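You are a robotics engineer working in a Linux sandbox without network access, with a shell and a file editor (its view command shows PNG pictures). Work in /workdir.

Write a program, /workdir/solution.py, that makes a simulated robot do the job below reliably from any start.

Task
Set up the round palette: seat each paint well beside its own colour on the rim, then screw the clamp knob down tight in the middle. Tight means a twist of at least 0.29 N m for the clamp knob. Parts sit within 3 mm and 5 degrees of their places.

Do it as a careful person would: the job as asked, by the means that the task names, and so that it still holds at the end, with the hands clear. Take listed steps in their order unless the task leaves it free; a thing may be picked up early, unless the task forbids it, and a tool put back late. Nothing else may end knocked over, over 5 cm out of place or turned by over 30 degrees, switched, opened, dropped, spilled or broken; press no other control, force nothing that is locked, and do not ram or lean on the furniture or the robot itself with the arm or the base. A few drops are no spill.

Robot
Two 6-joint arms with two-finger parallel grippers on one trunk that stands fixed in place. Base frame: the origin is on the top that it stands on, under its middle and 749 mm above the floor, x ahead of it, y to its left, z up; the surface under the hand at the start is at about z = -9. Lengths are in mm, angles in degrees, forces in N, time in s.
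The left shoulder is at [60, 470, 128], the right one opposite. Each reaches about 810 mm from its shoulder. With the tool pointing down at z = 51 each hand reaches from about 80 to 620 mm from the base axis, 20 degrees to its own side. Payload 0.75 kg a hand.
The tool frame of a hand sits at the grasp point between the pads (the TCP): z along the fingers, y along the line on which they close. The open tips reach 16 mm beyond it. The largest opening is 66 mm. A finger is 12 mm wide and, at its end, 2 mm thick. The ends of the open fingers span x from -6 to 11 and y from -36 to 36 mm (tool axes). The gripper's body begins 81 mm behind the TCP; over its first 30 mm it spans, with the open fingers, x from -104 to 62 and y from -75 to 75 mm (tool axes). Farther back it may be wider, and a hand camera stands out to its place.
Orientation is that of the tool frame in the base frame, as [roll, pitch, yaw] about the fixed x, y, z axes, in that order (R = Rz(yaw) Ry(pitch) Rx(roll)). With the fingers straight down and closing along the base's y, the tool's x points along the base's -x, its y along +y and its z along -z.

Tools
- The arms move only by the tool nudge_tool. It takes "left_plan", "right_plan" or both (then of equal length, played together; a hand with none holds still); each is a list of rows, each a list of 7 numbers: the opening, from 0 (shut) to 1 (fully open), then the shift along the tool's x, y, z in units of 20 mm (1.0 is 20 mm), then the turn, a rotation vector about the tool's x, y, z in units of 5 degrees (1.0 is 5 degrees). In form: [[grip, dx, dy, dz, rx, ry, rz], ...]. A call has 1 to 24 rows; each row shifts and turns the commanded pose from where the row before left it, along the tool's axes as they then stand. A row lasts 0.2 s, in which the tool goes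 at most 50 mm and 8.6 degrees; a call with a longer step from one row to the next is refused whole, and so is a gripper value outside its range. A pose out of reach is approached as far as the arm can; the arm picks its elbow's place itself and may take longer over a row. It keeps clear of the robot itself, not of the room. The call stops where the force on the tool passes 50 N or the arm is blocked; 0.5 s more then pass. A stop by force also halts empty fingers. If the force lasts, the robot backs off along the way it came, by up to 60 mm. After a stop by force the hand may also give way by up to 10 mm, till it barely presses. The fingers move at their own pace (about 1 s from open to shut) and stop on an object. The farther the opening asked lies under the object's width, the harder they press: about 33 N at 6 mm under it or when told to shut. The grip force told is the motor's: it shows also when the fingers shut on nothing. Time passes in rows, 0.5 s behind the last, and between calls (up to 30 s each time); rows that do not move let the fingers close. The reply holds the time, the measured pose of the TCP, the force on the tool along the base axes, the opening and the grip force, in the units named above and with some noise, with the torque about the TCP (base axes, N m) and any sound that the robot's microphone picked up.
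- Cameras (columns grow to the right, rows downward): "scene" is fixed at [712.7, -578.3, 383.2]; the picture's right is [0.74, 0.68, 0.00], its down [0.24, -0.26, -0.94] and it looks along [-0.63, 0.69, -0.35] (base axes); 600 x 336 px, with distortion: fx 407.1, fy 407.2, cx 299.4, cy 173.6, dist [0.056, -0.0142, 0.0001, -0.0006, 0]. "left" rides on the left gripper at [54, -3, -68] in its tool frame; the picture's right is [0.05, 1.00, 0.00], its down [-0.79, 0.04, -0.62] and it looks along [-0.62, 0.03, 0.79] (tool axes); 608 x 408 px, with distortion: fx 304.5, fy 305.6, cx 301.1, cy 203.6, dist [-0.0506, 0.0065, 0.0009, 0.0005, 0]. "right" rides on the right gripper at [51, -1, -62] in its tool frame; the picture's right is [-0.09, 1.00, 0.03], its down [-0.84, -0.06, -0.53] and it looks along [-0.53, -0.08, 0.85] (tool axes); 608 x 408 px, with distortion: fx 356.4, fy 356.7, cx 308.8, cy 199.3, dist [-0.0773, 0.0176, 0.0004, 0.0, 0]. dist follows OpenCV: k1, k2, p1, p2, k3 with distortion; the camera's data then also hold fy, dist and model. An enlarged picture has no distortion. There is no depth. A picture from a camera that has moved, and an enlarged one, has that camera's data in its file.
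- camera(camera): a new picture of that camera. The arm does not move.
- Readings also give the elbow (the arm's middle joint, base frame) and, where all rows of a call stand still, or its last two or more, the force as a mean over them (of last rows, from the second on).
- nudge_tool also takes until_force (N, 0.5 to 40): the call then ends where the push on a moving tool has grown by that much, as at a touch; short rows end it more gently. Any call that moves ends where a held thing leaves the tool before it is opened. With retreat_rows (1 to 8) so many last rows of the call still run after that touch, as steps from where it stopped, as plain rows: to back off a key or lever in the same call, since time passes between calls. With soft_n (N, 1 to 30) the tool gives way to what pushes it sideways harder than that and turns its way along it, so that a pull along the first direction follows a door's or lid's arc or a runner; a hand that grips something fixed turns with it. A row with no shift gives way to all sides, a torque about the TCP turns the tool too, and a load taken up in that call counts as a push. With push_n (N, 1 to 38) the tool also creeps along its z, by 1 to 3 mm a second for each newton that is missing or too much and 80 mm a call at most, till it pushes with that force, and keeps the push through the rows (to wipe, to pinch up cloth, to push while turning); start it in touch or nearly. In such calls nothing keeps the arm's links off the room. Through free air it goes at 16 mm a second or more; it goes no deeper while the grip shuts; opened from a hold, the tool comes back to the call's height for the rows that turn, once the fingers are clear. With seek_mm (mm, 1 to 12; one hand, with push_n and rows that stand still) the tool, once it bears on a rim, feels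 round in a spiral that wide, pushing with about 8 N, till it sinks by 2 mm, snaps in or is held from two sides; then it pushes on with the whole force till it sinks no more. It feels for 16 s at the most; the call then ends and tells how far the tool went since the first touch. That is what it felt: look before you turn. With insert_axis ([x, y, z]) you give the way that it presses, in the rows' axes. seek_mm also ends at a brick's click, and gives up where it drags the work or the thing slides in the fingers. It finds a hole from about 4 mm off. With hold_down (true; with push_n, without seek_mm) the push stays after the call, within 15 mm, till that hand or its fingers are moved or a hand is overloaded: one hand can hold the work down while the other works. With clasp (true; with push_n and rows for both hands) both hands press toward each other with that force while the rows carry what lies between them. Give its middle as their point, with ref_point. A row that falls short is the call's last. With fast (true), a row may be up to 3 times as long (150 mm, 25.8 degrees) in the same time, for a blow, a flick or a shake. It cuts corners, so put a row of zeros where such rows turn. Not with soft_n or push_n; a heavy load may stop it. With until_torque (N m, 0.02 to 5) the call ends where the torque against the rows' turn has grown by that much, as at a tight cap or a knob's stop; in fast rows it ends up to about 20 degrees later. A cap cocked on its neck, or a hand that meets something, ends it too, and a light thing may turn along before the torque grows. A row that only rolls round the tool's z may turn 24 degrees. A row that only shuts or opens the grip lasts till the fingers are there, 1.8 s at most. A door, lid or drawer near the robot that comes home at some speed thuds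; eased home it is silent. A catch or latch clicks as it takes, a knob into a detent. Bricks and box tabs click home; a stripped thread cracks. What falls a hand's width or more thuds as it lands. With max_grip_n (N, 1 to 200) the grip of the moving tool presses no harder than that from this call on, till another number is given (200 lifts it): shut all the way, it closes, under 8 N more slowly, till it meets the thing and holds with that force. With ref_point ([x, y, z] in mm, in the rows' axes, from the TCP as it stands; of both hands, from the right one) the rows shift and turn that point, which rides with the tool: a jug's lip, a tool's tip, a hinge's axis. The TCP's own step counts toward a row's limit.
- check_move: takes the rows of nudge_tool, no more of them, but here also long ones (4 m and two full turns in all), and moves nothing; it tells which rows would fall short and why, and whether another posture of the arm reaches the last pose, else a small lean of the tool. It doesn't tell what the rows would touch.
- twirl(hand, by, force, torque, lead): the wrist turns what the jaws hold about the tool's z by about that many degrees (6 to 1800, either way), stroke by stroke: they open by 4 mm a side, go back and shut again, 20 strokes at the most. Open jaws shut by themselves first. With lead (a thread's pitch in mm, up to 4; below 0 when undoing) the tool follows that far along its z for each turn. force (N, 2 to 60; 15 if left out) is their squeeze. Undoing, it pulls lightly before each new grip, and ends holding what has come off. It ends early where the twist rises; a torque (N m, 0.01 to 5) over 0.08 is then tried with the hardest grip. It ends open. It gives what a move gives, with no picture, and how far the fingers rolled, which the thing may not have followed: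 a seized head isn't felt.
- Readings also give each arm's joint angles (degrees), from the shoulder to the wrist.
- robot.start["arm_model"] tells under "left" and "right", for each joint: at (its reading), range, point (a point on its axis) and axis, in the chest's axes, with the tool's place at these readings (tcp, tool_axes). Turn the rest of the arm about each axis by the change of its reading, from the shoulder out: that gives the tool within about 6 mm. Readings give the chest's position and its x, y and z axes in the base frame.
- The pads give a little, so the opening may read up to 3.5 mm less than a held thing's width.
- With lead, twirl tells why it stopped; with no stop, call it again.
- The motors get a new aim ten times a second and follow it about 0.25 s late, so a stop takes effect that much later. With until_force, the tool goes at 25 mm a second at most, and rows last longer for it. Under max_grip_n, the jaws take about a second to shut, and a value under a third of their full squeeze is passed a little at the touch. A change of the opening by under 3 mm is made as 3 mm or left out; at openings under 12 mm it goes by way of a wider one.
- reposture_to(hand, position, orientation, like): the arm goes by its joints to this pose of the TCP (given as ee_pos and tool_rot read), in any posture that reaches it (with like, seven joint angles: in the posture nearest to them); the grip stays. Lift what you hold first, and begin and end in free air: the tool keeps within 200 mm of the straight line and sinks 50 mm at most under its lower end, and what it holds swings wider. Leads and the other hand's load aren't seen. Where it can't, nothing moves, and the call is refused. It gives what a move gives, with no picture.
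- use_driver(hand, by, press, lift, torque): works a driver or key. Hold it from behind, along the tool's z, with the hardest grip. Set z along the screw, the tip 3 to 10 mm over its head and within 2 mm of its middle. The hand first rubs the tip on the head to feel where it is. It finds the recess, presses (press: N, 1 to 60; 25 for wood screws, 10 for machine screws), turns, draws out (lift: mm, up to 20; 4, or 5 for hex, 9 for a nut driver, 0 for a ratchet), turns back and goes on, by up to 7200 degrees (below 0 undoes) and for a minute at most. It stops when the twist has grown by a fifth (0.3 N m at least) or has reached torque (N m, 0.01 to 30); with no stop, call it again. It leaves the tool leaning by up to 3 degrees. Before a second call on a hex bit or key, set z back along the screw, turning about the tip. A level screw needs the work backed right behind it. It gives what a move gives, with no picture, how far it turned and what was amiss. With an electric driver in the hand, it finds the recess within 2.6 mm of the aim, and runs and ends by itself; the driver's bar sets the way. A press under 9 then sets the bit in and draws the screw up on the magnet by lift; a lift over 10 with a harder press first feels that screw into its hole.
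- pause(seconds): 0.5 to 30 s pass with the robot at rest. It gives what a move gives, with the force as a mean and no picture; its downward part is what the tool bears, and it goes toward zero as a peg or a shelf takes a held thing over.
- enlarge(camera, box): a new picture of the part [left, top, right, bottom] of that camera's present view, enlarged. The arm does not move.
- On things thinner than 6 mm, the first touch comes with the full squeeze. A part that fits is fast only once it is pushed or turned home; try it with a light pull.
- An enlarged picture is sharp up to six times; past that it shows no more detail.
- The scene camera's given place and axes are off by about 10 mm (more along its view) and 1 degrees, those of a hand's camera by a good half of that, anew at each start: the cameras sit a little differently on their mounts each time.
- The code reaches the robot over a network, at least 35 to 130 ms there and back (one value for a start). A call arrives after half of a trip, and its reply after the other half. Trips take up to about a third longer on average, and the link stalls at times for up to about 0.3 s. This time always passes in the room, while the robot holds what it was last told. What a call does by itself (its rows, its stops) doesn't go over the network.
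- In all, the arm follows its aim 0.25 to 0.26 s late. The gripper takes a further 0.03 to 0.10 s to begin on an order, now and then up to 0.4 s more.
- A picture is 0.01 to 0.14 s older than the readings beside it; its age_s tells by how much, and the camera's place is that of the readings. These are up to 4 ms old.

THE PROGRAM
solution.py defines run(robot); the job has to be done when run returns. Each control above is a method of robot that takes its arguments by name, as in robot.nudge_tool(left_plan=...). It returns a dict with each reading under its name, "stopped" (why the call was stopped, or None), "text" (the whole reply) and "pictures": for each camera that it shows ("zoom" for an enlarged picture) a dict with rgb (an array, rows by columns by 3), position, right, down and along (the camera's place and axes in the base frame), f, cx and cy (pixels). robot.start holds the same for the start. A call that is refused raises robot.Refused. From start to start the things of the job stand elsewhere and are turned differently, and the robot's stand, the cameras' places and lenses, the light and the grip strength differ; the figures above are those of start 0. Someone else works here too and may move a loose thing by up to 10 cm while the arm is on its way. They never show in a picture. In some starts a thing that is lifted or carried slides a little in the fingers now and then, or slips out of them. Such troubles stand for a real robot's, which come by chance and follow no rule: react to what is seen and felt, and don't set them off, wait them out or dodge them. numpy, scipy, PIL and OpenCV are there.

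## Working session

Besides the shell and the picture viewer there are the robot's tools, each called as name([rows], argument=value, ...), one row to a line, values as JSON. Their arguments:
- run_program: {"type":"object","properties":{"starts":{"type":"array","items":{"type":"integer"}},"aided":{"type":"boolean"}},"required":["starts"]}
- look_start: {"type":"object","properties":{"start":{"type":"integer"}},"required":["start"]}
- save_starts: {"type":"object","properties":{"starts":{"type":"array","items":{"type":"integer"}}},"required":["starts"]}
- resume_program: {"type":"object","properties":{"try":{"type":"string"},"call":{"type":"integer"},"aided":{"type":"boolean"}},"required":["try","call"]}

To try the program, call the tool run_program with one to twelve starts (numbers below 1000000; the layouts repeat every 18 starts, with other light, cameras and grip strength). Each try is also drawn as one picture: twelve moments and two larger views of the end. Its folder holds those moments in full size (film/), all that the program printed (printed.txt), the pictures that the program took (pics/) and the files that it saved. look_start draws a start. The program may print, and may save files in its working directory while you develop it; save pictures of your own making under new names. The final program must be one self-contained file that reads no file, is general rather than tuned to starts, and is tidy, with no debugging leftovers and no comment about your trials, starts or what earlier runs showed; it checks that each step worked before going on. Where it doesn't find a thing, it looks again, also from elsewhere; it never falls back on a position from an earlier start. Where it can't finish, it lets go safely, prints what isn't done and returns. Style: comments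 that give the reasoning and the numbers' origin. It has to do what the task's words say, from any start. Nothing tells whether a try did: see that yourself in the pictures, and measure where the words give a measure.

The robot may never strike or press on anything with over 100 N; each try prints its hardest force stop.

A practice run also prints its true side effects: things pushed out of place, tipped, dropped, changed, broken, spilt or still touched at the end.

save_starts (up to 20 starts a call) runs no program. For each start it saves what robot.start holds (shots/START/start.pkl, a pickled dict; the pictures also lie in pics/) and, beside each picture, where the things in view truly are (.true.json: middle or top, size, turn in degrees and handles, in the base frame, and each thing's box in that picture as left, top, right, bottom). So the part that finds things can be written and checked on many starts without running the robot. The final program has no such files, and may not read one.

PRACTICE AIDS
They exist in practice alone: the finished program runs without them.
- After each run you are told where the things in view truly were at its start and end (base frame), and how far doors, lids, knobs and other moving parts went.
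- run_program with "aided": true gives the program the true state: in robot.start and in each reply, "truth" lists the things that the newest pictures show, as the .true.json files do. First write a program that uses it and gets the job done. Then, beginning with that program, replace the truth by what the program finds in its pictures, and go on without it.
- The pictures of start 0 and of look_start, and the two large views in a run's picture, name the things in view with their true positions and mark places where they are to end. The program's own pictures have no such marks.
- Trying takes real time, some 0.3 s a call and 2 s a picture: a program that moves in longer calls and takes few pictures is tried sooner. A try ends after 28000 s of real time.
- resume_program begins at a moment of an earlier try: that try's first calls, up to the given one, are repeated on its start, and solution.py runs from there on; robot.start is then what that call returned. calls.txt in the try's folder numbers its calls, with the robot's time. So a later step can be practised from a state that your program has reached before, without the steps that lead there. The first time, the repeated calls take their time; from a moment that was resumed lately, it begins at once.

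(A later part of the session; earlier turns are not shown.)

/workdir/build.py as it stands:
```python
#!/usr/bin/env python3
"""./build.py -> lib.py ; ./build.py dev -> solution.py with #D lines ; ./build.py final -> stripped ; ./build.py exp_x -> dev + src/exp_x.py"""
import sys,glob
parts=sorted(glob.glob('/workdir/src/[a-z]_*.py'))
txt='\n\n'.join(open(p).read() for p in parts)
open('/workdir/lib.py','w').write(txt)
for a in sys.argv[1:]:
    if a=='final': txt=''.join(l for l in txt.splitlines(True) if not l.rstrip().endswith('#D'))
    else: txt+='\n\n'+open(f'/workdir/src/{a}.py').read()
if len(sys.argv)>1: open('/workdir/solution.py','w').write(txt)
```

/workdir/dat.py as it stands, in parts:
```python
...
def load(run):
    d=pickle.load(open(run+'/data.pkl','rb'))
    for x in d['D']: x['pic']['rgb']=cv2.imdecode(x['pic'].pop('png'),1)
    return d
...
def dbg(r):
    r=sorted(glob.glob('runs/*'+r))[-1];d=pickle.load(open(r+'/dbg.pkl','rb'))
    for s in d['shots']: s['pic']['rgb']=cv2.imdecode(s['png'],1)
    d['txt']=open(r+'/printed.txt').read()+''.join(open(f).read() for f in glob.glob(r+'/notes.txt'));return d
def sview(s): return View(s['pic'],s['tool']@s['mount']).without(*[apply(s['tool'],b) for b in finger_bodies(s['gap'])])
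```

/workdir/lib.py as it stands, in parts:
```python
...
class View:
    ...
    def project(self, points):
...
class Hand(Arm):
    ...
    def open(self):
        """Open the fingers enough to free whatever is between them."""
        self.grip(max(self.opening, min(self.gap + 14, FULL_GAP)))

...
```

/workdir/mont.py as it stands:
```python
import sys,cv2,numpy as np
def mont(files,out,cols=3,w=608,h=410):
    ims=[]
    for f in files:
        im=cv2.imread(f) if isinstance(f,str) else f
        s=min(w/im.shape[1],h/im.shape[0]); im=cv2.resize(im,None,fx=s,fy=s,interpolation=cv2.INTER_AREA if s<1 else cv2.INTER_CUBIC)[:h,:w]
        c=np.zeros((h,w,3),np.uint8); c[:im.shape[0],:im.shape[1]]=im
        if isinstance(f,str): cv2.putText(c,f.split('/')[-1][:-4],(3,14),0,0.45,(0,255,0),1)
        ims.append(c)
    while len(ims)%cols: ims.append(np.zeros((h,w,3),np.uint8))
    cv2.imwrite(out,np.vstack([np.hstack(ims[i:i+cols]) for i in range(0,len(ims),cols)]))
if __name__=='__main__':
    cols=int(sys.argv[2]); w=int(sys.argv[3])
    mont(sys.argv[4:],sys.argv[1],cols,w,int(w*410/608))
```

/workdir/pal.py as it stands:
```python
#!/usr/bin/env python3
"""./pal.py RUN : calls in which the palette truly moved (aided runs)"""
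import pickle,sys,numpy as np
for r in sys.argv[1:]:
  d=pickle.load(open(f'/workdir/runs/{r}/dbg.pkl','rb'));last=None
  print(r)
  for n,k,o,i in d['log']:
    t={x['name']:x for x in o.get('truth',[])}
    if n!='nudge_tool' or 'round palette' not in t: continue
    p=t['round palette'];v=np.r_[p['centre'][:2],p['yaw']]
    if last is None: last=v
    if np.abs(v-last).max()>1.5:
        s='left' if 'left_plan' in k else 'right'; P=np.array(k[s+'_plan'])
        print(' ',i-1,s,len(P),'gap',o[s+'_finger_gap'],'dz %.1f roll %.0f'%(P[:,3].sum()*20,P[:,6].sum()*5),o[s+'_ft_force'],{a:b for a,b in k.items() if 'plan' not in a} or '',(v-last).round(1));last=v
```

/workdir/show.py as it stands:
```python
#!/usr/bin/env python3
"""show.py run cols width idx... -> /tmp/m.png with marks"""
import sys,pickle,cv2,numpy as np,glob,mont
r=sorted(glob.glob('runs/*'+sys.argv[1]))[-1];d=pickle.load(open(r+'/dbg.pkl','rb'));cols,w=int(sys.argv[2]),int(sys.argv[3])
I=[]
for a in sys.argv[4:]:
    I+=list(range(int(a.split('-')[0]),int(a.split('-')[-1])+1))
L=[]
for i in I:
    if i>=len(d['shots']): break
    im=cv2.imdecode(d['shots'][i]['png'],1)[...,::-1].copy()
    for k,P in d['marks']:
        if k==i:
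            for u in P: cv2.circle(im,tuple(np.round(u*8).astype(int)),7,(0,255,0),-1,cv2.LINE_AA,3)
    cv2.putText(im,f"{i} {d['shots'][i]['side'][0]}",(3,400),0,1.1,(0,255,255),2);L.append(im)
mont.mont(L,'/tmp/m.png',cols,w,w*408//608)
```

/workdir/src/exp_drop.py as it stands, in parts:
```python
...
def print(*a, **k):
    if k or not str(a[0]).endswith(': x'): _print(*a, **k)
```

```bash
cd /workdir && grep -v "^\[[0-9]*\]   \(palette\|held\|OFF\|at\|freer\)" runs/050_start41/notes.txt | cut -c1-200 | tail -75
```

```text
[131]   SITS the gamboge well [ 0.2 -0.9 -0.6  3.7 -0.6  3.5] 0.39 0.55 2.40 1.52 41.50
[131]   SITS the scarlet well [ 1.6 -0.6 -2.5  0.3 -1.4  0.5] 0.80 0.93 1.88 -1.92 8.05
[131]   SITS the permanent rose well [-0.0  0.0  0.0 -0.4 -0.4 -0.0] 0.96 0.82 0.05 0.34 -9.50
[131]   SITS the lemon yellow well [-0.1  0.7 -1.7  1.0 -0.1  0.1] 0.88 0.44 0.78 -1.14 56.59
[131]   SITS the phthalo blue well [-0.3  0.2 -0.3 -0.4 -0.2 -0.1] 0.99 0.87 0.42 -0.04 -144.90
[131] TROUBLE neither hand can bring the ultramarine well from [248.0 -35.0] to its place
[159]   spot the ultramarine well [  6.0 -13.5  -8.7   1.1   0.3  -9.6] 0.71 1.00 5
[160]   SITS the gamboge well [ 0.7 -0.6 -1.2  1.6  0.5  2.1] 0.50 0.59 1.81 -0.42 41.50
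[160]   SITS the scarlet well [ 0.6 -0.5 -1.5  0.4 -1.0  0.3] 0.90 0.79 0.86 -1.02 8.05
[160]   SITS the permanent rose well [-0.1  0.1  0.1 -0.3 -0.5  0.1] 0.94 0.83 0.14 0.36 -9.55
[160]   SITS the lemon yellow well [-0.2  0.7 -1.6  1.0 -0.1 -0.0] 0.92 0.57 0.76 -1.08 56.59
[160]   SITS the phthalo blue well [-0.4  0.2 -0.4 -0.4 -0.1 -0.1] 1.00 0.97 0.49 -0.12 -144.91
[160] TROUBLE neither hand can bring the ultramarine well from [261.0 -41.0] to its place
[188]   spot the ultramarine well [ 0.8  0.1 -1.3  0.8  0.5 -0.1] 0.71 1.00 4
[189]   SITS the gamboge well [ 1.1 -0.6 -1.0  2.5  0.7  1.9] 0.49 0.62 2.03 0.15 41.50
[189]   SITS the scarlet well [ 0.2 -0.4 -0.8 -0.1 -0.7 -0.2] 0.86 0.80 0.51 -0.56 8.05
[189]   SITS the permanent rose well [ 0.1 -0.1 -0.2 -0.2 -0.4 -0.0] 0.95 0.83 0.12 0.02 -9.60
[189]   SITS the lemon yellow well [-0.2  0.4 -1.1  0.8  0.3  0.2] 0.95 0.57 0.54 -0.78 56.58
[189]   SITS the phthalo blue well [-0.3  0.1  0.0 -0.5 -0.4 -0.1] 0.99 0.97 0.44 0.41 -144.94
[190]   SITS the gamboge well [-0.0  0.1 -0.0  1.3 -1.6 -1.2] 0.59 0.37 0.70 1.15 41.50
[190] TROUBLE neither hand can bring the ultramarine well from [262.0 -41.0] to its place
[218]   spot the ultramarine well [-9.0 12.0  9.6 -1.5 -2.4 10.4] 0.63 1.00 3
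[219]   SITS the gamboge well [ 0.7 -0.6 -0.5  3.5  0.0  2.0] 0.39 0.58 1.70 1.29 41.50
[219]   SITS the scarlet well [ 1.4 -0.6 -2.3  0.3 -1.4  0.5] 0.82 0.94 1.76 -1.71 8.05
[219]   SITS the permanent rose well [-0.0  0.1  0.1 -0.2 -0.4  0.1] 0.97 0.82 0.15 0.31 -9.65
[219]   SITS the lemon yellow well [-0.1  0.7 -1.7  1.0 -0.4  0.2] 0.92 0.43 0.82 -1.02 56.57
[219]   SITS the phthalo blue well [-0.4  0.2 -0.3 -0.5  0.1 -0.1] 0.98 0.87 0.47 -0.06 -144.97
[219] TROUBLE neither hand can bring the ultramarine well from [248.0 -35.0] to its place
[247]   spot the ultramarine well [  6.4 -13.4  -9.2   1.0   0.9 -10.4] 0.70 1.00 4
[248]   SITS the gamboge well [ 0.2 -0.6 -0.3  2.6 -0.8  1.5] 0.48 0.61 1.23 1.29 41.50
[248]   SITS the scarlet well [ 0.7 -0.4 -1.5  0.2 -0.9  0.1] 0.88 0.80 0.86 -1.06 8.06
[248]   SITS the permanent rose well [-0.1  0.1  0.1 -0.3 -0.5  0.1] 0.95 0.82 0.17 0.36 -9.70
[248]   SITS the lemon yellow well [-0.3  0.4 -1.1  0.7  0.3  0.2] 0.92 0.58 0.60 -0.83 56.57
[248]   SITS the phthalo blue well [-0.3  0.2 -0.2 -0.4 -0.2 -0.1] 0.99 0.97 0.41 0.04 -145.00
[249]   SITS the gamboge well [ 0.0  0.1  0.1  1.3 -1.4 -1.4] 0.60 0.38 0.79 1.20 41.50
[249] TROUBLE neither hand can bring the ultramarine well from [262.0 -41.0] to its place
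[277]   spot the ultramarine well [-0.6  0.1  0.5  1.3  1.0  0.1] 0.70 1.00 3
[278]   SITS the gamboge well [ 0.8 -0.6 -1.2  1.8  0.2  1.9] 0.49 0.59 1.76 -0.26 41.50
[278]   SITS the scarlet well [ 0.7 -0.5 -1.6  0.4 -1.1  0.3] 0.89 0.80 0.96 -1.06 8.06
[278]   SITS the permanent rose well [ 0.0 -0.0 -0.1 -0.4 -0.4  0.0] 0.94 0.82 0.05 0.21 -9.74
[278]   SITS the lemon yellow well [-0.3  0.4 -1.1  0.6 -0.0  0.1] 0.93 0.58 0.58 -0.75 56.56
[278]   SITS the phthalo blue well [-0.4  0.2 -0.2 -0.7 -0.3 -0.0] 0.99 0.97 0.42 0.25 -145.02
[278] TROUBLE neither hand can bring the ultramarine well from [261.0 -41.0] to its place
[306]   spot the ultramarine well [ 0.0 -0.3 -0.3  1.2  0.8  0.0] 0.70 1.00 4
[307]   SITS the gamboge well [ 1.0 -0.8 -0.9  2.9  1.3  2.4] 0.50 0.61 2.26 0.30 41.50
[307]   SITS the scarlet well [ 0.3 -0.3 -1.0  0.0 -0.7  0.0] 0.89 0.80 0.49 -0.75 8.06
[307]   SITS the permanent rose well [-0.1  0.2  0.3 -0.1 -0.4  0.2] 0.96 0.83 0.30 0.45 -9.79
[307]   SITS the lemon yellow well [-0.2  0.5 -1.3  1.0  0.1  0.1] 0.93 0.57 0.58 -0.82 56.56
[307]   SITS the phthalo blue well [-0.4  0.3 -0.4 -0.5 -0.2 -0.2] 0.99 0.97 0.52 -0.08 -145.03
[308]   SITS the gamboge well [-0.3 -0.1 -0.3  0.2 -1.1 -0.4] 0.56 0.38 0.58 0.15 41.50
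[308] TROUBLE neither hand can bring the ultramarine well from [261.0 -42.0] to its place
[336]   spot the ultramarine well [ 0.2  0.1  0.6  0.7  0.6 -0.1] 0.69 1.00 3
[337]   SITS the gamboge well [ 0.3 -0.6 -0.6  2.2 -0.9  1.8] 0.49 0.60 1.44 0.78 41.50
[337]   SITS the scarlet well [ 0.7 -0.5 -1.5  0.1 -0.9  0.3] 0.88 0.80 0.93 -1.10 8.06
[337]   SITS the permanent rose well [-0.0  0.1  0.1 -0.3 -0.3  0.1] 0.96 0.82 0.12 0.31 -9.82
[337]   SITS the lemon yellow well [-0.1  0.6 -1.5  1.0  0.2  0.3] 0.93 0.59 0.70 -1.01 56.54
[337]   SITS the phthalo blue well [-0.3  0.2 -0.2 -0.6 -0.0 -0.0] 0.99 0.97 0.38 0.11 -145.05
[338]   SITS the gamboge well [-0.0  0.1  0.4  1.6 -1.3 -1.3] 0.59 0.39 0.73 1.59 41.50
[338] TROUBLE neither hand can bring the ultramarine well from [261.0 -41.0] to its place
[366]   spot the ultramarine well [-8.6 12.0  8.9 -1.4 -2.5  9.8] 0.64 1.00 3
[367]   SITS the gamboge well [ 0.4 -1.0 -0.7  3.4 -0.3  3.5] 0.41 0.55 2.60 1.15 41.50
[367]   SITS the scarlet well [ 1.4 -0.5 -2.3  0.4 -1.3  0.4] 0.84 0.93 1.67 -1.73 8.05
[367]   SITS the permanent rose well [ 0.1 -0.0 -0.1 -0.4 -0.3  0.0] 0.95 0.82 0.07 0.21 -9.86
[367]   SITS the lemon yellow well [-0.3  0.2 -0.9  0.7  0.0  0.3] 0.87 0.44 0.54 -0.49 56.53
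[367]   SITS the phthalo blue well [-0.4  0.2 -0.4 -0.4 -0.1 -0.1] 0.99 0.87 0.45 -0.15 -145.07
[367] TROUBLE neither hand can bring the ultramarine well from [248.0 -35.0] to its place
[395]   spot the ultramarine well [  6.1 -13.5  -9.0   1.0   0.4  -9.7] 0.70 1.00 3
[396]   SITS the gamboge well [ 0.1 -0.7 -0.4  1.9 -0.2  2.0] 0.51 0.59 1.53 0.67 41.50
[396]   SITS the scarlet well [ 0.9 -0.5 -1.7  0.2 -1.0  0.3] 0.88 0.80 1.12 -1.25 8.05
[396]   SITS the permanent rose well [-0.1  0.1  0.1 -0.2 -0.3  0.1] 0.94 0.82 0.16 0.34 -9.89
[396]   SITS the lemon yellow well [-0.1  0.6 -1.5  1.0  0.2  0.2] 0.91 0.59 0.71 -1.00 56.53
[396]   SITS the phthalo blue well [-0.3  0.2 -0.3 -0.5 -0.1 -0.1] 0.99 0.97 0.41 0.03 -145.08
[396] TROUBLE neither hand can bring the ultramarine well from [261.0 -42.0] to its place
[424] TROUBLE the ultramarine well is nowhere to be seen right side up
[424]   away [92.0, -98.0] [92.0, -98.0]
```

```bash
cd /workdir && ./pal.py 050_start44; ls runs/050_start41 runs/050_start41/film | head -40
```

```text
050_start44
  59 left 1 gap 2.7 dz 0.3 roll 0 [0.5, -1.3, -2.0]  [ 2. -2.  1.]
  60 left 3 gap 2.7 dz 8.0 roll -1 [0.6, -4.3, 6.0]  [ 0. -2.  1.]
  74 right 5 gap 2.7 dz 8.1 roll -1 [3.3, 6.8, -1.3]  [ 0.  2. -1.]
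  87 right 2 gap 2.3 dz -13.2 roll 0 [0.7, 2.5, -3.6]  [ 0. -2.  1.]
  88 right 4 gap 2.7 dz 21.2 roll 0 [-2.4, -9.0, 1.5]  [ 2. -1.  0.]
  120 left 24 gap 27.4 dz -12.2 roll 149 [1.3, -6.0, -4.7]  [ -3.   0. -20.]
  121 left 2 gap 27.4 dz -15.2 roll -0 [-0.4, 3.1, -10.7]  [1. 5. 0.]
  122 left 2 gap 27.4 dz 10.5 roll -0 [0.2, -2.0, -5.9]  [-1. -3.  0.]
  126 right 1 gap 26.6 dz 0.0 roll 0 [-1.8, -4.6, 1.0]  [-1.  2.  0.]
  139 right 18 gap 26.6 dz -13.4 roll 103 [-0.2, -3.5, -8.2]  [-2. -1. -1.]
  145 right 1 gap 26.6 dz -0.0 roll 2 [0.3, 1.8, 24.7]  [-1.  0. -2.]
  145 right 1 gap 26.6 dz -0.0 roll 2 [-0.1, 1.5, 23.4]  [-2.  1. -1.]
  145 right 1 gap 26.6 dz -0.0 roll 2 [-3.3, -1.9, 20.5]  [-1.  1. -2.]
  145 right 1 gap 26.6 dz -0.0 roll 2 [-2.0, 1.9, 23.0]  [-2.  1. -2.]
  145 right 1 gap 26.6 dz -0.0 roll 2 [-2.0, 1.4, 22.8]  [-2.  1. -2.]
  145 right 1 gap 40.7 dz 0.0 roll 0 [1.3, -0.7, 5.7]  [-1.  3. -2.]
runs/050_start41:
calls.txt
dbg.pkl
film
film.png
notes.txt
pics
printed.txt
solution.py

runs/050_start41/film:
00_0s.png
01_56s.png
02_130s.png
03_254s.png
04_411s.png
05_644s.png
06_939s.png
07_1164s.png
08_1435s.png
09_1866s.png
10_2302s.png
11_2784s.png
```

```bash
cd /workdir && sed -n '/DROP the clamp/,$p' runs/050_start44/notes.txt | cut -c1-170 | head -75
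```

```text
[110] DROP the clamp knob 15 18 [([261.0, 59.0, 15.0], 41)]
[110] TROUBLE the left arm did not get there: x
[110]   away [271.0, 90.0] [271.0, 90.0]
[111]   spot the clamp knob [-20.1  35.7 -41.2 -41.5  -6.1  34.9] 0.99 1.00 2
[112]   palette [-0.1 -0.1  0.1  0.1 -0.0  0.1] 0.82 0.79
[112]   SITS the gamboge well [-0.7  0.2 -0.5 -0.8 -0.2  0.2] 0.99 1.00 0.90 -0.06 38.76
[112]   SITS the scarlet well [ 0.3 -0.5 -0.7  0.7  0.2  0.0] 0.99 1.00 0.58 -0.39 1.43
[112]   SITS the ultramarine well [ 0.4 -0.7 -0.2 -0.0  0.2  0.3] 0.99 1.00 0.90 -0.09 -124.89
[112]   SITS the phthalo blue well [ 0.8  0.4 -0.5  0.0 -0.3  0.8] 0.99 1.00 1.34 -0.43 -150.54
[112]   SITS the permanent rose well [-0.2  0.3 -0.4  0.3 -0.0  0.3] 0.97 0.90 0.48 -0.29 -17.55
[112]   SITS the lemon yellow well [ 0.5 -0.2 -0.2 -0.4 -0.1 -0.6] 0.94 0.92 0.86 0.06 55.88
[112] == the clamp knob left 2.24 [-0.0 -2.0 25.9] lean 0.00 pocket None spare 233.56 44.38
[113]   spot the clamp knob [ 0.1  1.2 -1.7 -0.0 -0.0 -0.0] 0.84 0.60 1
[114]   spot the clamp knob [ 0.3  0.3 -1.2 -0.2  0.5  0.0] 0.97 1.00 1
[114]   at [-0.7  1.6 -1.4  0.1  0.2  0.1] [-0.3  0.8  2.3]
[115]   held [-0.1  0.2 -0.2  0.0  0.0 -0.0] 0.93 0.75 27.40 [-0.6 -0.5 -5.4]
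[116]   held [ 0.0  0.4 -0.4 -0.0  0.0  0.0] 0.90 0.77 27.40 [-3.2  8.5 -0.7]
[116]   palette [ 0.6 -0.1 -0.4  0.0  0.1 -0.1] 0.88 0.40
[117]   held [-0.0 -0.0  0.0 -0.0  0.0 -0.0] 0.93 0.77 27.40 [-2.8 10.6 -0.7]
[117]   palette [0.0 0.1 0.3 0.0 0.1 0.0] 0.88 0.40
[117]   OFF 0 [ 1.3  1.1 -0.6  0.3  0.0  0.3] [-2.8 10.6 -0.7]
[118]   held [-0.0 -0.1 -0.2 -0.0  0.0 -0.0] 0.80 0.77 27.40 [ 0.7 -1.5  2.4]
[118]   palette [-0.1 -0.2 -0.1  0.1  0.1  0.0] 0.87 0.39
[118]   OFF 0 [-1.4 -3.7  1.1 -0.8 -0.1 -0.1] [ 0.7 -1.5  2.4]
[119]   held [-0.0  0.0  0.2 -0.0  0.0 -0.0] 0.93 0.77 27.40 [-0.5  0.5  0.4]
[119]   palette [ 0.2  0.1 -0.1  0.0  0.1 -0.0] 0.89 0.40
[119]   OFF 0 [ 0.9  2.0 -2.9  0.3  0.1 -0.1] [-0.5  0.5  0.4]
[120]   held [-0.0  0.0 -0.0 -0.0  0.0  0.0] 0.95 0.77 27.40 [-0.2  1.6  1.3]
[120]   palette [-0.1 -0.2  0.2 -0.0  0.1 -0.0] 0.86 0.40
[120]   K [-0.5 -0.5  0.1] 0.25 [-0.2  1.6  1.3]
[120]   stroke -167.79 27.40 0.08 [-5.2 13.2 -6.6] [3.4 1.1 2.6] [34.0, 70.0]
[121]   held [-0.1  0.0  0.2 -0.0 -0.0 -0.0] 0.97 0.77 27.40 [-5.2 13.2 -6.6]
[121]   palette [-1.4  3.0  0.4  0.4 -0.1 -1.0] 0.44 0.37
[121]   palette anew [ -1.6   2.9   0.3   0.7  -0.1 -19.5] 0.91 0.38
[122]   held [-0.0 -0.0  0.0 -0.0 -0.0 -0.0] 0.95 0.77 27.40 [ -0.4   3.1 -10.7]
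[122]   palette [ 1.0  3.8  0.9  1.5 -0.3 -0.0] 0.91 0.38
[122]   K pull 2.45 2.44 0.90 [ -0.4   3.1 -10.7]
[123]   palette [-3.0 -3.0 -1.4 -0.1 -0.4  0.0] 0.93 0.37
[123]   hold left 63.71 [ 1.1 -0.3 22.6] [-0.9  0.5  0.8 -0.1 -0.3  0.4]
[123]   rolls -160.00 -55.34
[124]   palette [ 2.1  1.7  2.7 -1.8  1.5  0.5] 0.92 0.45
[124]   knob [ 1.1  0.1 -2.1] 0.91 1.00 8.75
[124]   regrip right 26.60 [-0.2  2.8  2.1] 2.07
[124]   stroke -55.49 26.60 0.09 [ 2.1  5.7 -5.3] [ 0.8  1.2 21.4] [138.0, 70.0]
[125]   palette [ 0.0  0.3 -0.1 -2.0  1.6  0.2] 0.88 0.42
[125]   knob [ 0.7  0.1 -3.0] 0.88 0.87 8.96
[125]   regrip right 27.40 [-3.8 -9.7  0.6] 2.99
[125]   stroke -55.06 27.40 0.11 [ 1.9 -0.1 -8.4] [ 0.0  0.5 21.9] [243.0, 70.0]
[126]   palette [ 0.2 -0.2  0.1 -2.0  1.6 -0.2] 0.87 0.40
[126]   knob [ 0.5  0.1 -3.3] 0.90 0.91 8.76
[126]   regrip right 26.60 [-1.8 -4.6  1.0] 3.29
[126]   stroke -55.62 26.60 0.10 [ 1.2  0.5 -6.7] [-1.0  1.9 21.4] [348.0, 70.0]
[127]   palette [-0.3  0.9 -0.2 -2.2  1.7  0.0] 0.89 0.38
[127]   knob [ 0.2 -0.2 -3.7] 0.91 0.87 8.77
[127]   regrip right 27.40 [-1.6  0.3  3.5] 3.68
[127]   stroke -55.67 27.40 0.16 [-0.9 -2.2 -8.2] [-0.8  1.1 21.7] [91.0, 70.0]
[128]   palette [-0.2 -0.1  0.2 -2.4  1.7 -0.2] 0.87 0.41
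[128]   knob [ 0.0 -0.2 -4.2] 0.91 0.91 8.50
[128]   regrip right 27.00 [-1.8 -3.4  1.5] 4.18
[128]   stroke -56.02 27.00 0.10 [ 1.3  0.9 -4.9] [ 0.5  1.5 21.1] [196.0, 70.0]
[129]   palette [ 0.1  0.1 -0.2 -2.2  1.6  0.2] 0.87 0.40
[129]   knob [-0.1 -0.2 -4.7] 0.91 0.84 8.70
[129]   regrip right 27.40 [-1.5 -2.2  0.9] 4.71
[129]   stroke -56.39 27.40 0.14 [ 0.0 -2.3 -7.3] [ 0.0  0.9 20.6] [299.0, 70.0]
[130]   palette [-0.8 -0.2  0.2 -2.4  1.7 -0.1] 0.86 0.40
[130]   knob [-0.2 -0.3 -4.9] 0.92 0.83 8.61
[130]   regrip right 27.00 [0.8 1.0 3.6] 4.85
[130]   stroke -54.85 27.00 0.15 [ 0.5  0.0 -5.0] [ 0.0  1.1 21.7] [44.0, 70.0]
[131]   palette [ 0.4  0.8 -0.2 -2.4  1.7 -0.3] 0.90 0.41
[131]   knob [-0.2 -0.3 -5.1] 0.93 0.91 8.31
[131]   regrip right 27.40 [ 0.5 -0.1  3.4] 5.15
[131]   stroke -55.79 27.40 0.05 [ 0.0  1.9 -6.2] [-0.9  1.8 22.8] [148.0, 70.0]
[132]   palette [ 0.2 -0.3  0.4 -2.3  1.6  0.0] 0.88 0.38
[132]   knob [-0.2 -0.4 -5.4] 0.90 0.89 8.30
[132]   regrip right 27.00 [-1.4 -2.1  2.2] 5.42
```

```bash
cd /workdir && sed -n '/DROP the ultra/,$p' runs/050_start41/notes.txt | grep -v "^\[[0-9]*\]   \(palette\|held\|OFF\|at\|freer\|SITS\)" | cut -c1-170 | head -40; ./show.py 050_start41 2 500 50 131 160 189
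```

```text
[49] DROP the ultramarine well 14 20 [([268.0, -54.0, 40.0], 0)]
[49] TROUBLE the right arm did not get there: x
[54]   spot the ultramarine well [-22.1 -37.2 -45.5   5.6   3.4 -18.1] 0.82 0.53 1
[55] == the permanent rose well right 4.31 [23.1 -3.3  9.3] lean 0.00 pocket 0 spare 195.23 41.82
[56]   spot the permanent rose well [-2.3  2.3  1.6 -0.2  0.0 -0.7] 0.98 0.96 2
[57]   spot the permanent rose well [ 0.4 -0.2 -0.1 -0.4  0.1 -0.0] 0.99 0.82 2
[58] DROP the permanent rose well 2 24 [([358.0, -184.0, 8.0], 0)]
[58] TROUBLE the right arm did not get there: x
[59]   spot the permanent rose well [  5.8   2.2 -60.5  -0.7  -0.1   0.6] 0.99 1.00 24
[61] == the permanent rose well right 2.49 [23.1  3.3  9.3] lean 0.00 pocket 0 spare 201.14 40.72
[62]   spot the permanent rose well [ 0.3 -0.9 -0.3  0.6 -0.4 -0.2] 0.96 0.98 2
[63]   spot the permanent rose well [-0.2 -0.1 -0.2  0.4 -0.3  0.1] 0.99 0.83 2
[69]   DOWN 0.07 0.91
[70] == the phthalo blue well left 2.31 [23.1  3.3  9.3] lean 0.00 pocket 2 spare 128.45 128.68
[71]   spot the phthalo blue well [-5.3  6.8 -2.8 -0.2  0.3  0.4] 0.98 0.83 2
[72]   spot the phthalo blue well [ 0.5 -0.1  0.0  0.2  0.4 -0.1] 0.98 0.80 2
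[73] DROP the phthalo blue well 9 13 [([319.0, 99.0, 10.0], 31)]
[73] TROUBLE the left arm did not get there: x
[74]   spot the phthalo blue well [  2.1 -52.4 -58.5  32.6  -1.5  29.3] 0.96 0.90 7
[75] == the phthalo blue well left 2.35 [23.1  3.3  9.3] lean 0.00 pocket 2 spare 199.01 129.12
[76]   spot the phthalo blue well [-1.0  0.0  1.2 -0.3 -0.3  0.4] 0.96 0.77 1
[77]   spot the phthalo blue well [-0.0  0.4  0.2  0.1  0.2 -0.2] 0.94 0.82 2
[85]   DOWN 1.31 4.07
[86] == the lemon yellow well right 2.25 [23.1 -3.3  9.3] lean 0.00 pocket 3 spare 299.97 131.75
[87]   spot the lemon yellow well [ 1.3 -3.9  0.8 -0.4  0.1  0.2] 0.99 0.92 2
[88]   spot the lemon yellow well [ 0.1 -0.0 -0.2 -0.7  0.3 -0.0] 0.97 0.82 2
[89] DROP the lemon yellow well 12 14 [([260.0, -98.0, 26.0], 0)]
[89] TROUBLE the right arm did not get there: x
[90]   spot the lemon yellow well [ -8.1  55.5 -31.5  -2.4  12.2  -4.2] 0.98 0.68 10
[92] == the lemon yellow well right 1.75 [23.1 -3.3  9.3] lean 0.00 pocket 3 spare 179.26 134.12
[93]   spot the lemon yellow well [ 1.5 -0.6 -0.2 -0.5  0.2 -0.5] 0.97 0.98 1
[94]   spot the lemon yellow well [ 0.2 -0.0  0.2 -0.4  0.1 -0.0] 0.96 0.83 2
[101]   DOWN 0.58 0.28
[102] TROUBLE neither hand can bring the ultramarine well from [285.0 -72.0] to its place
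[130]   spot the ultramarine well [ -9.1  50.6 -10.5 -11.3  -1.7   4.0] 0.63 1.00 3
[131] TROUBLE neither hand can bring the ultramarine well from [248.0 -35.0] to its place
[159]   spot the ultramarine well [  6.0 -13.5  -8.7   1.1   0.3  -9.6] 0.71 1.00 5
[160] TROUBLE neither hand can bring the ultramarine well from [261.0 -41.0] to its place
[188]   spot the ultramarine well [ 0.8  0.1 -1.3  0.8  0.5 -0.1] 0.71 1.00 4
[190] TROUBLE neither hand can bring the ultramarine well from [262.0 -41.0] to its place
```

View /tmp/m.png

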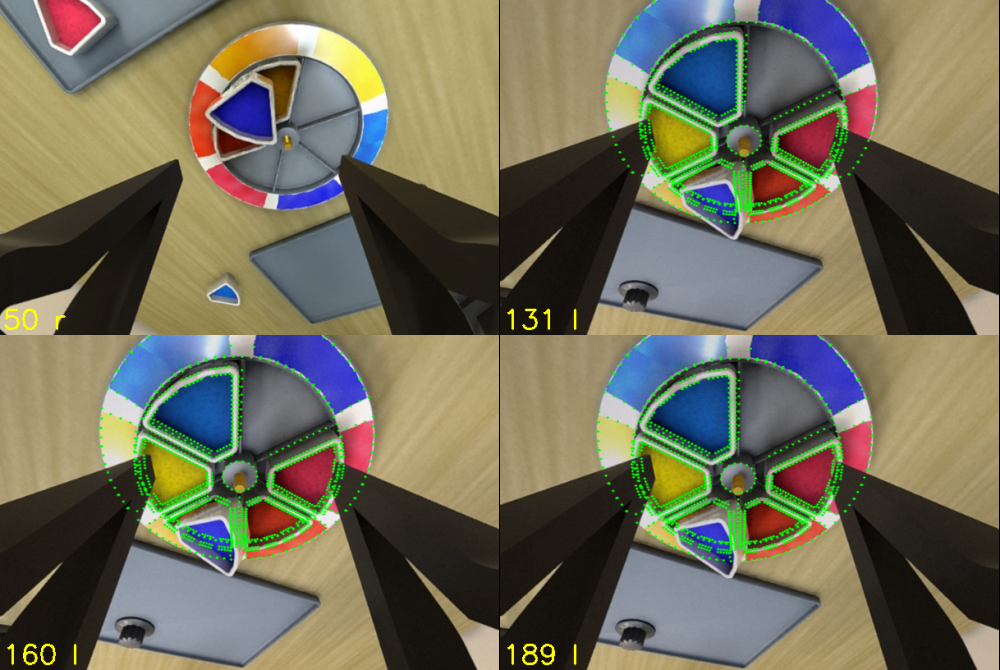

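```bash
cd /workdir && grep -A5 TWIST runs/050_start44/notes.txt | cut -c1-200; echo; grep -A5 TWIST runs/049_start51/notes.txt | cut -c1-200; tail -5 runs/049_start51/notes.txt | cut -c1-200
```

```text
[141]   TWIST 0.12 0.67 27.40 [ 0.3 -0.3 21.7] False 
     2   5   8  16  24  32  40  48  56  64  72  80  88  96 104 
   263 265 267 275 283 291 299 307 315 323 331 339 347 355   3 
    70  70  70  70  70  70  70  70  70  70  70  70  70  70  70 
     2   0  -5   1   5   6   3   5  -3   0   1   4  -1   3  10 
    24  24  25  25  26  24  24  22  25  23  22  22  20  22  22
--
[142]   TWIST 0.12 0.67 26.60 [ 1.9  2.4 19.9] False 
     2   5   8  16  24  32  40  48  56  64  72  80  88  96 104 
     6   8  11  19  26  34  43  51  58  67  75  83  91  99 107 
    70  70  70  70  70  70  70  70  70  70  70  70  70  70  70 
     3   0   2   3   1   8   7  -1   3   0   2  -2   2   3   2 
    23  23  23  24  22  22  24  21  23  21  24  21  22  22  20
--
[143]   TWIST 0.12 0.67 27.40 [ 0.9  1.7 23.7] False 
     2   5   8  16  24  32  40  48  56  64  72  80  88  96 104 
   108 111 113 121 129 137 145 153 161 169 177 185 193 201 209 
    69  69  69  69  69  69  69  69  69  69  69  69  69  69  69 
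    -1  -1   2   5  -2   6   6   7   0   4   5   0   1   6   3 
    26  26  29  30  27  30  25  24  24  24  24  24  24  26  24
--
[144]   TWIST 0.12 0.63 27.00 [ 1.5  3.6 21.0] False 
     2   5   8  16  24  32  40  48  56  64  72  74  76  79  82  84  86  89  92  94  96  99 
   213 216 218 226 234 242 250 258 266 274 282 284 287 289 291 294 296 299 301 303 305 306 
    70  70  70  70  70  70  70  70  70  70  70  70  70  70  70  70  70  70  70  70  69  69 
     5   5  -4   4   6  -1  -1  -1   2   7  12  10  15  24  29  27  37  34  27  30  44  46 
    24  22  24  24  24  23  23  24  25  24  23  24  24  25  24  25  26  23  23  23  22  21
--
[145]   TWIST 0.12 0.57 26.60 [-2.0  1.4 22.8] True 
     2   5   8  10  12  15  18  20  22  25  28  30  32  35  38  40  42 
   304 306 309 311 312 314 316 317 319 321 322 324 326 327 328 330 331 
    69  69  69  69  68  68  68  67  66  66  65  64  64  63  62  61  60 
    23  25  27  37  45  43  25  44  43  41  56  46  55  50  53  59  69 
    23  23  24  23  24  24  23  25  25  23  20  20  24  23  23  21  23

[104]   TWIST 0.12 0.58 29.70 [ 1.6  5.8 27.1] False 
     2   5   8  16  24  32  40  48  50  52  55  58  60  62  65  68  70  72  75  78  80  82  85  88  90  92  95  98 100 102 105 108 110 
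    68  69  72  80  88  96 104 111 113 114 115 116 117 118 119 121 122 123 124 126 127 129 130 132 133 135 136 137 138 138 139 139 139 
   -91 -91 -91 -91 -91 -91 -91 -91 -91 -91 -91 -91 -91 -91 -91 -91 -91 -91 -91 -91 -91 -91 -91 -91 -91 -91 -91 -91 -91 -91 -91 -91 -91 
     1   3  -1   2   0   4   7  21  14  11  19  21  17  12  27  18  17   8  20  21  27  40  42  51  37  50  37  36  39  24  21   1  21 
    22  29  24  22  24  22  23  21  21  20  25  22  23  23  24  24  20  20  24  21  21  21  26  25  23  26  24  26  26  24  26  28  27
--
[105]   TWIST 0.12 0.49 27.40 [-1.2 11.2 25.4] True 
     2   5   8  10  12  15  18  20  22  25  28  30  32  35  43  46  48  50  53  56  58  60  63  66  68 
   138 140 142 143 145 146 147 148 149 149 150 150 151 150 150 151 151 152 151 151 151 151 151 152 153 
   -91 -91 -91 -91 -91 -91 -91 -91 -91 -91 -91 -91 -91 -91 -91 -91 -91 -91 -91 -91 -91 -91 -91 -91 -91 
    54  57  59  53  42  45  41  28  43  23  30  28   5   3  30  22  30  27   6  21  17  20  25  57  89 
    26  28  25  25  22  26  27  22  27  25  28  25  24  28  25  23  24  24  22  27  23  22  25  24  25
    54  57  59  53  42  45  41  28  43  23  30  28   5   3  30  22  30  27   6  21  17  20  25  57  89 
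    26  28  25  25  22  26  27  22  27  25  28  25  24  28  25  23  24  24  22  27  23  22  25  24  25
[105]   END [152.0, -89.0]
[105]   away [150.0, -89.0] [150.0, -89.0]
[105]   away [150.0, -89.0] [150.0, -89.0]
```

```bash
cd /workdir && cat > slips.py <<'E'
#!/usr/bin/env python3
import pickle,glob,sys,numpy as np
for pat in sys.argv[1:]:
  for d in sorted(glob.glob(f'runs/{pat}*')):
    try: D=pickle.load(open(d+'/dbg.pkl','rb'))
    except Exception: continue
    L=[x for x in D['log'] if x[0]!='check_move']
    for i,(n,k,o,s) in enumerate(L):
        if o.get('stopped') and 'left the tool' in o['stopped']:
            side='left' if 'left_plan' in k else 'right'
            j=i
            while j>0 and L[j-1][2].get(side+'_finger_gap') is not None and L[j-1][1].get(side+'_plan',[[0]])[0][0]==0: j-=1
            print(d[5:],s,side,'rows',len(k[side+'_plan']),o['stopped'][:40],'since grip: %.1fs'%(o['time_s']-L[j][2]['time_s']),'moved',np.round(np.array(o[side+'_ee_pos'])-L[j][2][side+'_ee_pos']))
E
chmod +x slips.py; ./slips.py 012 02 045 046 047 049
```

```text
022_start9 40 right rows 13 stopped in row 9 (right hand): the held  since grip: 5.0s moved [-88. 148.  55.]
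024_start13 68 left rows 21 stopped in row 5 (left hand): the held t since grip: 3.7s moved [  4. -23.  59.]
024_start7 93 right rows 13 stopped in row 5 (right hand): the held  since grip: 3.7s moved [24. 66. 62.]
045_start5 20 left rows 5 stopped in row 5 (left hand): the held t since grip: 2.0s moved [ 0. -0. 26.]
045_start5 25 left rows 23 stopped in row 6 (left hand): the held t since grip: 3.9s moved [  8. -45.  59.]
047_start1 47 right rows 5 stopped in row 5 (right hand): the held  since grip: 2.3s moved [-1. -2. 26.]
047_start1 52 right rows 15 stopped in row 6 (right hand): the held  since grip: 4.3s moved [-0. 52. 61.]
047_start10 49 right rows 5 stopped in row 5 (right hand): the held  since grip: 2.2s moved [-1. -1. 25.]
049_start47 53 left rows 5 stopped in row 5 (left hand): the held t since grip: 2.0s moved [ 0.  0. 26.]
049_start49 21 right rows 22 stopped in row 9 (right hand): the held  since grip: 5.0s moved [-97.  79.  61.]
049_start51 106 left rows 7 stopped in row 2 (right hand): the held  since grip: 294.3s moved [13.  7. -2.]
049_start53 38 right rows 5 stopped in row 5 (right hand): the held  since grip: 2.0s moved [ 1. -0. 24.]
049_start53 43 right rows 22 stopped in row 22 (right hand): the held since grip: 7.4s moved [ 39. 229.  53.]
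049_start53 65 left rows 5 stopped in row 5 (left hand): the held t since grip: 2.0s moved [-2.  1. 23.]
```

```bash
cd /workdir && cat > drift.py <<'E'
#!/usr/bin/env python3
import pickle,glob,sys,numpy as np
from scipy.spatial.transform import Rotation as R
for pat in sys.argv[1:]:
  for d in sorted(glob.glob(f'runs/{pat}*')):
    D=pickle.load(open(d+'/dbg.pkl','rb'))
    L=[x for x in D['log'] if x[0]=='nudge_tool']
    goes={}
    for n,k,o,s in L:
        side='left' if 'left_plan' in k else 'right'
        r=k[side+'_plan']
        if len(r)==1 and r[0][0]==0 and 0.45<r[0][6]<1.7 and abs(r[0][4])<.02:
            t={x['name']:x for x in o.get('truth',[])}
            p=np.array(o[side+'_ee_pos']); Rm=R.from_euler('xyz',o[side+'_tool_rot'],degrees=True).as_matrix()
            goes.setdefault(s,[]).append((p+Rm[:,2]*12,np.array(t['round palette']['centre']) if 'round palette' in t else np.zeros(3),o[side+'_wrist_torque'][2],o[side+'_finger_gap'],np.hypot(*o[side+'_ft_force'][:2])))
    for s,g in goes.items():
        if max(x[2] for x in g)<.35 or len(g)<4: continue
        st=2 if len(g)>16 else 1
        g2=g[::-st][::-1]
        print(d[5:],s)
        print('  tw ',' '.join('%3.0f'%(x[2]*100) for x in g2))
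        print('  dr ',' '.join('%3.0f'%np.linalg.norm((x[0]-g[0][0])[:2]) for x in g2))
        print('  rel',' '.join('%3.0f'%np.linalg.norm((x[0]-g[0][0]-x[1]+g[0][1])[:2]) for x in g2))
E
chmod +x drift.py; ./drift.py 049_start5 049_start49 050_start44
```

```text
049_start50 119
  tw   22  19  20  19  19  17  23  25  30  45  63  70  91
  dr    0   0   0   0   0   0   0   1   1   1   1   1   1
  rel   0   0   0   0   0   0   0   1   1   1   1   1   1
049_start51 105
  tw   13  11  12  19  26  31  29  39  29  32  39  54  49  49  51  33  33
  dr    0   0   1   1   1   2   2   2   2   2   2   2   2   2   2   3   3
  rel   0   0   1   1   1   2   2   2   2   2   2   2   2   2   2   3   3
049_start51 106
  tw   66  71  54  53  55  42  17  42  42  18  29  37 101
  dr    0   0   1   2   3   4   5   8   9  11  12  14  14
  rel   0   0   1   2   3   4   5   8   9  11  12  14  14
049_start52 109
  tw    9   9   7  10  12  10  15  38  54  65  72  79  92
  dr    0   0   0   0   0   0   0   0   0   0   0   0   0
  rel   0   0   0   0   0   0   0   0   0   0   0   0   0
049_start53 126
  tw   26  28  36  43  40  50  45  39  42  33  28  25  75  73
  dr    0   0   0   0   0   1   1   1   1   1   2   2   2   2
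  rel   0   0   0   0   0   1   1   1   1   1   2   2   2   2
049_start49 116
  tw   13  14  17  11  17  21  34  33  42  40  46
  dr    0   0   0   1   1   1   0   1   1   1   1
  rel   0   0   0   1   1   1   0   1   1   1   1
049_start49 117
  tw   38  29  26  47  40  29  46  52  57  77  76
  dr    0   0   1   1   0   1   1   1   2   2   2
  rel   0   0   1   1   0   1   1   1   2   2   2
050_start44 145
  tw   17  16  11  11  19  22  36  39  46  42  58
  dr    0   1   1   2   3   3   3   3   4   4   4
  rel   0   1   1   2   3   3   3   3   4   4   4
050_start44 146
  tw   35  39  57  37  55  68  67  65  81
  dr    0   1   1   3   5   6   8  10  13
  rel   0   1   1   1   2   2   2   3   4
```

```bash
cd /workdir && cat > tilt.py <<'E'
#!/usr/bin/env python3
import pickle,glob,sys,numpy as np
for pat in sys.argv[1:]:
  for d in sorted(glob.glob(f'runs/{pat}*')):
    D=pickle.load(open(d+'/dbg.pkl','rb'))
    T=[(s,x) for n,k,o,s in D['log'] for x in o.get('truth',[]) if x['name']=='round palette']
    t=[x.get('tilt',0) for s,x in T]
    print(d[5:],'max tilt',max(t),'hist',np.bincount(np.round(t).astype(int)),'moved',np.array(T[-1][1]['centre'])-T[0][1]['centre'],'turned',T[-1][1]['yaw']-T[0][1]['yaw'], 'time',[o for n,k,o,s in D['log'] if 'time_s' in o][-1]['time_s'])
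E
chmod +x tilt.py; ./tilt.py 047 049 050; grep -h "K pull" runs/04[79]*/notes.txt runs/050*/notes.txt | cut -c1-100
```

```text
047_start0 max tilt 0 hist [481] moved [-2.  3.  0.] turned 0.0 time 743.2
047_start1 max tilt 0 hist [501] moved [-1. -8.  0.] turned -3.0 time 814.8
047_start10 max tilt 0 hist [436] moved [4. 1. 0.] turned -2.0 time 745.0
047_start2 max tilt 1 hist [360  68] moved [3. 4. 0.] turned 0.0 time 712.9
047_start7 max tilt 0 hist [464] moved [ 0. -4.  0.] turned -6.0 time 755.3
047_start9 max tilt 0 hist [412] moved [1. 6. 0.] turned 0.0 time 668.0
049_start47 max tilt 0 hist [448] moved [0. 0. 0.] turned 0.0 time 725.1
049_start48 max tilt 0 hist [540] moved [-1. -2.  0.] turned 1.0 time 841.5
049_start49 max tilt 0 hist [511] moved [0. 0. 0.] turned 0.0 time 811.4
049_start50 max tilt 0 hist [475] moved [-2. -5.  0.] turned 1.0 time 776.1
049_start51 max tilt 0 hist [434] moved [ 6. -2.  0.] turned 2.0 time 698.0
049_start52 max tilt 0 hist [376] moved [-1.  1.  0.] turned 1.0 time 668.2
049_start53 max tilt 0 hist [485] moved [-1. -2.  0.] turned -1.0 time 844.1
050_start36 max tilt 1 hist [667   3] moved [ 3. -3.  0.] turned -3.0 time 1048.4
050_start39 max tilt 0 hist [185] moved [0. 0. 0.] turned 0.0 time 419.9
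050_start41 max tilt 0 hist [1121] moved [0. 0. 0.] turned 0.0 time 2783.7
050_start44 max tilt 3 hist [478   8  15 153] moved [-11.   4.   0.] turned -29.0 time 1005.8
[88]   K pull 2.80 2.81 0.31 [ -0.9  -0.8 -10.3]
[94]   K pull 3.67 3.82 -0.02 [  0.4   0.5 -10.9]
[88]   K pull 1.91 1.93 0.15 [ -5.1 -20.3  -6.6]
[84]   K pull -4.04 -13.13 8.25 [ -5.6 -14.5  -2.6]
[91]   K pull 2.78 2.74 -0.24 [ -6.9 -18.9   0.7]
[83]   K pull 0.26 -6.75 7.59 [ 2.3  9.0 -1.6]
[89]   K pull 3.00 2.96 0.40 [ -1.8 -11.1 -10.5]
[88]   K pull 3.89 3.72 -0.03 [ -3.8   8.4 -13.6]
[94]   K pull 0.24 -3.66 4.03 [ 2.1  5.6 -2.1]
[100]   K pull 4.55 4.56 -0.03 [ 1.8  6.0 -5.6]
[85]   K pull 0.07 -6.47 6.14 [-0.1 -1.8 -5.1]
[90]   K pull 2.34 2.52 0.05 [ -1.7  -7.7 -16.1]
[90]   K pull -0.02 -4.70 4.45 [ 1.2  0.4 -5.0]
[95]   K pull 3.92 3.94 0.11 [ 5.5 10.4 -5.2]
[88]   K pull -1.05 -6.20 4.78 [ 0.1  0.1 -4.5]
[94]   K pull 2.74 2.68 0.63 [ -2.1  -7.3 -14.2]
[87]   K pull 3.15 3.22 0.13 [  1.9   0.7 -11.0]
[84]   K pull -1.09 -10.76 9.60 [ -2.4 -13.3  -2.4]
[90]   K pull 3.06 3.21 0.09 [  0.4 -10.9  -2.6]
[103]   K pull 2.72 2.61 0.20 [-0.2  1.2 -9.7]
[118]   K pull 2.59 2.62 -0.07 [ 1.8  5.8 -8.4]
[122]   K pull 2.45 2.44 0.90 [ -0.4   3.1 -10.7]
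```

```bash
cd /workdir
cat dat.py | head -60; sed -n '/DROP the ultra/,$p' runs/050_start39/notes.txt | cut -c1-150; ./show.py 050_start39 4 330 35 36 37 38 39 40 41 42
```

```text
import pickle,cv2,numpy as np,glob
np.set_printoptions(suppress=True,linewidth=200,precision=2)
def load(run):
    d=pickle.load(open(run+'/data.pkl','rb'))
    for x in d['D']: x['pic']['rgb']=cv2.imdecode(x['pic'].pop('png'),1)
    return d
def lab(x,i=''):
    im=x['pic']['rgb'][...,::-1].copy();cv2.putText(im,f"{i} {x['side'][0]} {x['tag'][:14]}",(3,24),0,0.9,(0,255,0),2);return im
RUNS=['runs/006_start0']+sorted(glob.glob('runs/008_*'))
from lib import *
import mont
def cam(p):
    T=np.eye(4);T[:3,:3]=Rotation.from_matrix(np.array([p['right'],p['down'],p['along']]).T).as_matrix();T[:3,3]=p['position'];return T
def draw(v,pts,im=None,col=(0,255,0),z=1):
    if im is None: im=cv2.resize(v.rgb[...,::-1].astype(np.uint8),None,fx=z,fy=z,interpolation=cv2.INTER_CUBIC)
    for u in v.project(pts).reshape(-1,2): cv2.circle(im,tuple(np.round(((u+.5)*z-.5)*8).astype(int)),10,col,-1,cv2.LINE_AA,3)
    return im
def pic(path):
    import json
    p=json.load(open(path+'.json'));p['rgb']=cv2.imread(path+'.png')[...,::-1];return p
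def calib(D):
    M={}
    for h in SIDES:
        x=[x for x in D if x['side']==h and x['tag']=='fingers'][2]
        v=View(x['pic'],inverse(x['tool'])@cam(x['pic']))
        f=v.fit(finger_edges(x['gap']),np.eye(4),[6,6,6,.3,.3,.3],(20,14,8,4,2,1));M[h]=inverse(f.frame)@v.frame
    return M
def view(x,M,tool=None):
    tool=x['tool'] if tool is None else tool
    return View(x['pic'],tool@M[x['side']]).without(*[apply(tool,b) for b in finger_bodies(x['gap'])])
def dbg(r):
    r=sorted(glob.glob('runs/*'+r))[-1];d=pickle.load(open(r+'/dbg.pkl','rb'))
    for s in d['shots']: s['pic']['rgb']=cv2.imdecode(s['png'],1)
    d['txt']=open(r+'/printed.txt').read()+''.join(open(f).read() for f in glob.glob(r+'/notes.txt'));return d
def sview(s): return View(s['pic'],s['tool']@s['mount']).without(*[apply(s['tool'],b) for b in finger_bodies(s['gap'])])
[34] DROP the ultramarine well 10 12 [([175.0, 137.0, 23.0], 90)]
[34] TROUBLE the left arm did not get there: x
[62] TROUBLE the ultramarine well is nowhere to be seen right side up
[62]   away [37.0, -80.0] [37.0, -80.0]
```

View /tmp/m.png

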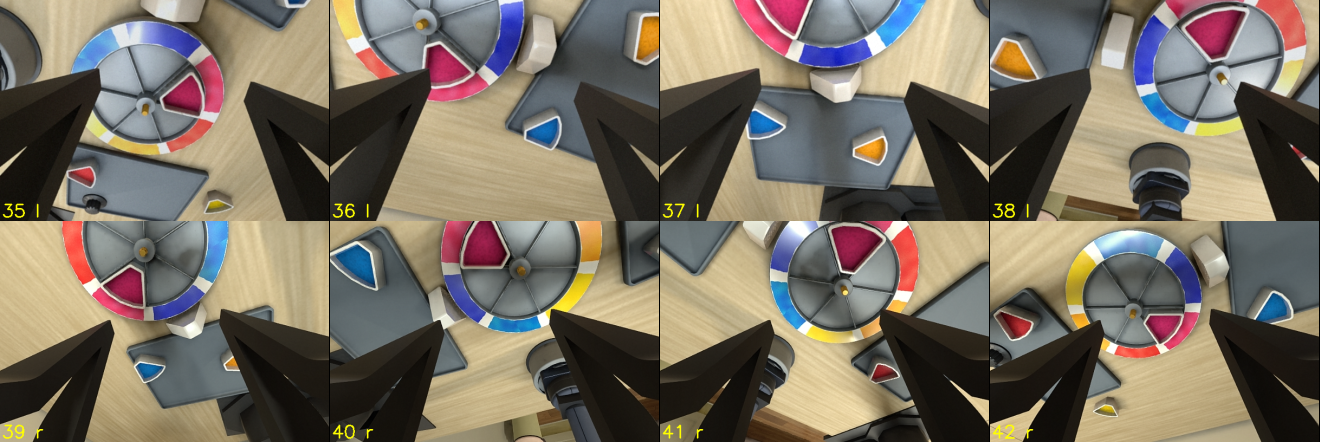

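```bash
cd /workdir && cat > /tmp/c.py <<'E'
import sys;sys.path.insert(0,'/workdir')
from dat import *
d=dbg('050_start39');ims=[]
for i in range(43,63):
    v=sview(d['shots'][i]);u=v.project(np.array([175,137,23.]))
    if 0<u[0]<608 and 0<u[1]<408:
        im=cv2.getRectSubPix(d['shots'][i]['pic']['rgb'][...,::-1].copy(),(110,110),tuple(map(float,u)));im=cv2.resize(im,(165,165))
        cv2.putText(im,str(i),(3,20),0,.6,(0,255,255),2);ims.append(im)
while len(ims)%7: ims.append(ims[0]*0)
cv2.imwrite('/tmp/m.png',np.vstack([np.hstack(ims[k:k+7]) for k in range(0,len(ims),7)]))
E
./build.py; python3 /tmp/c.py
```

```text
(no output)
```

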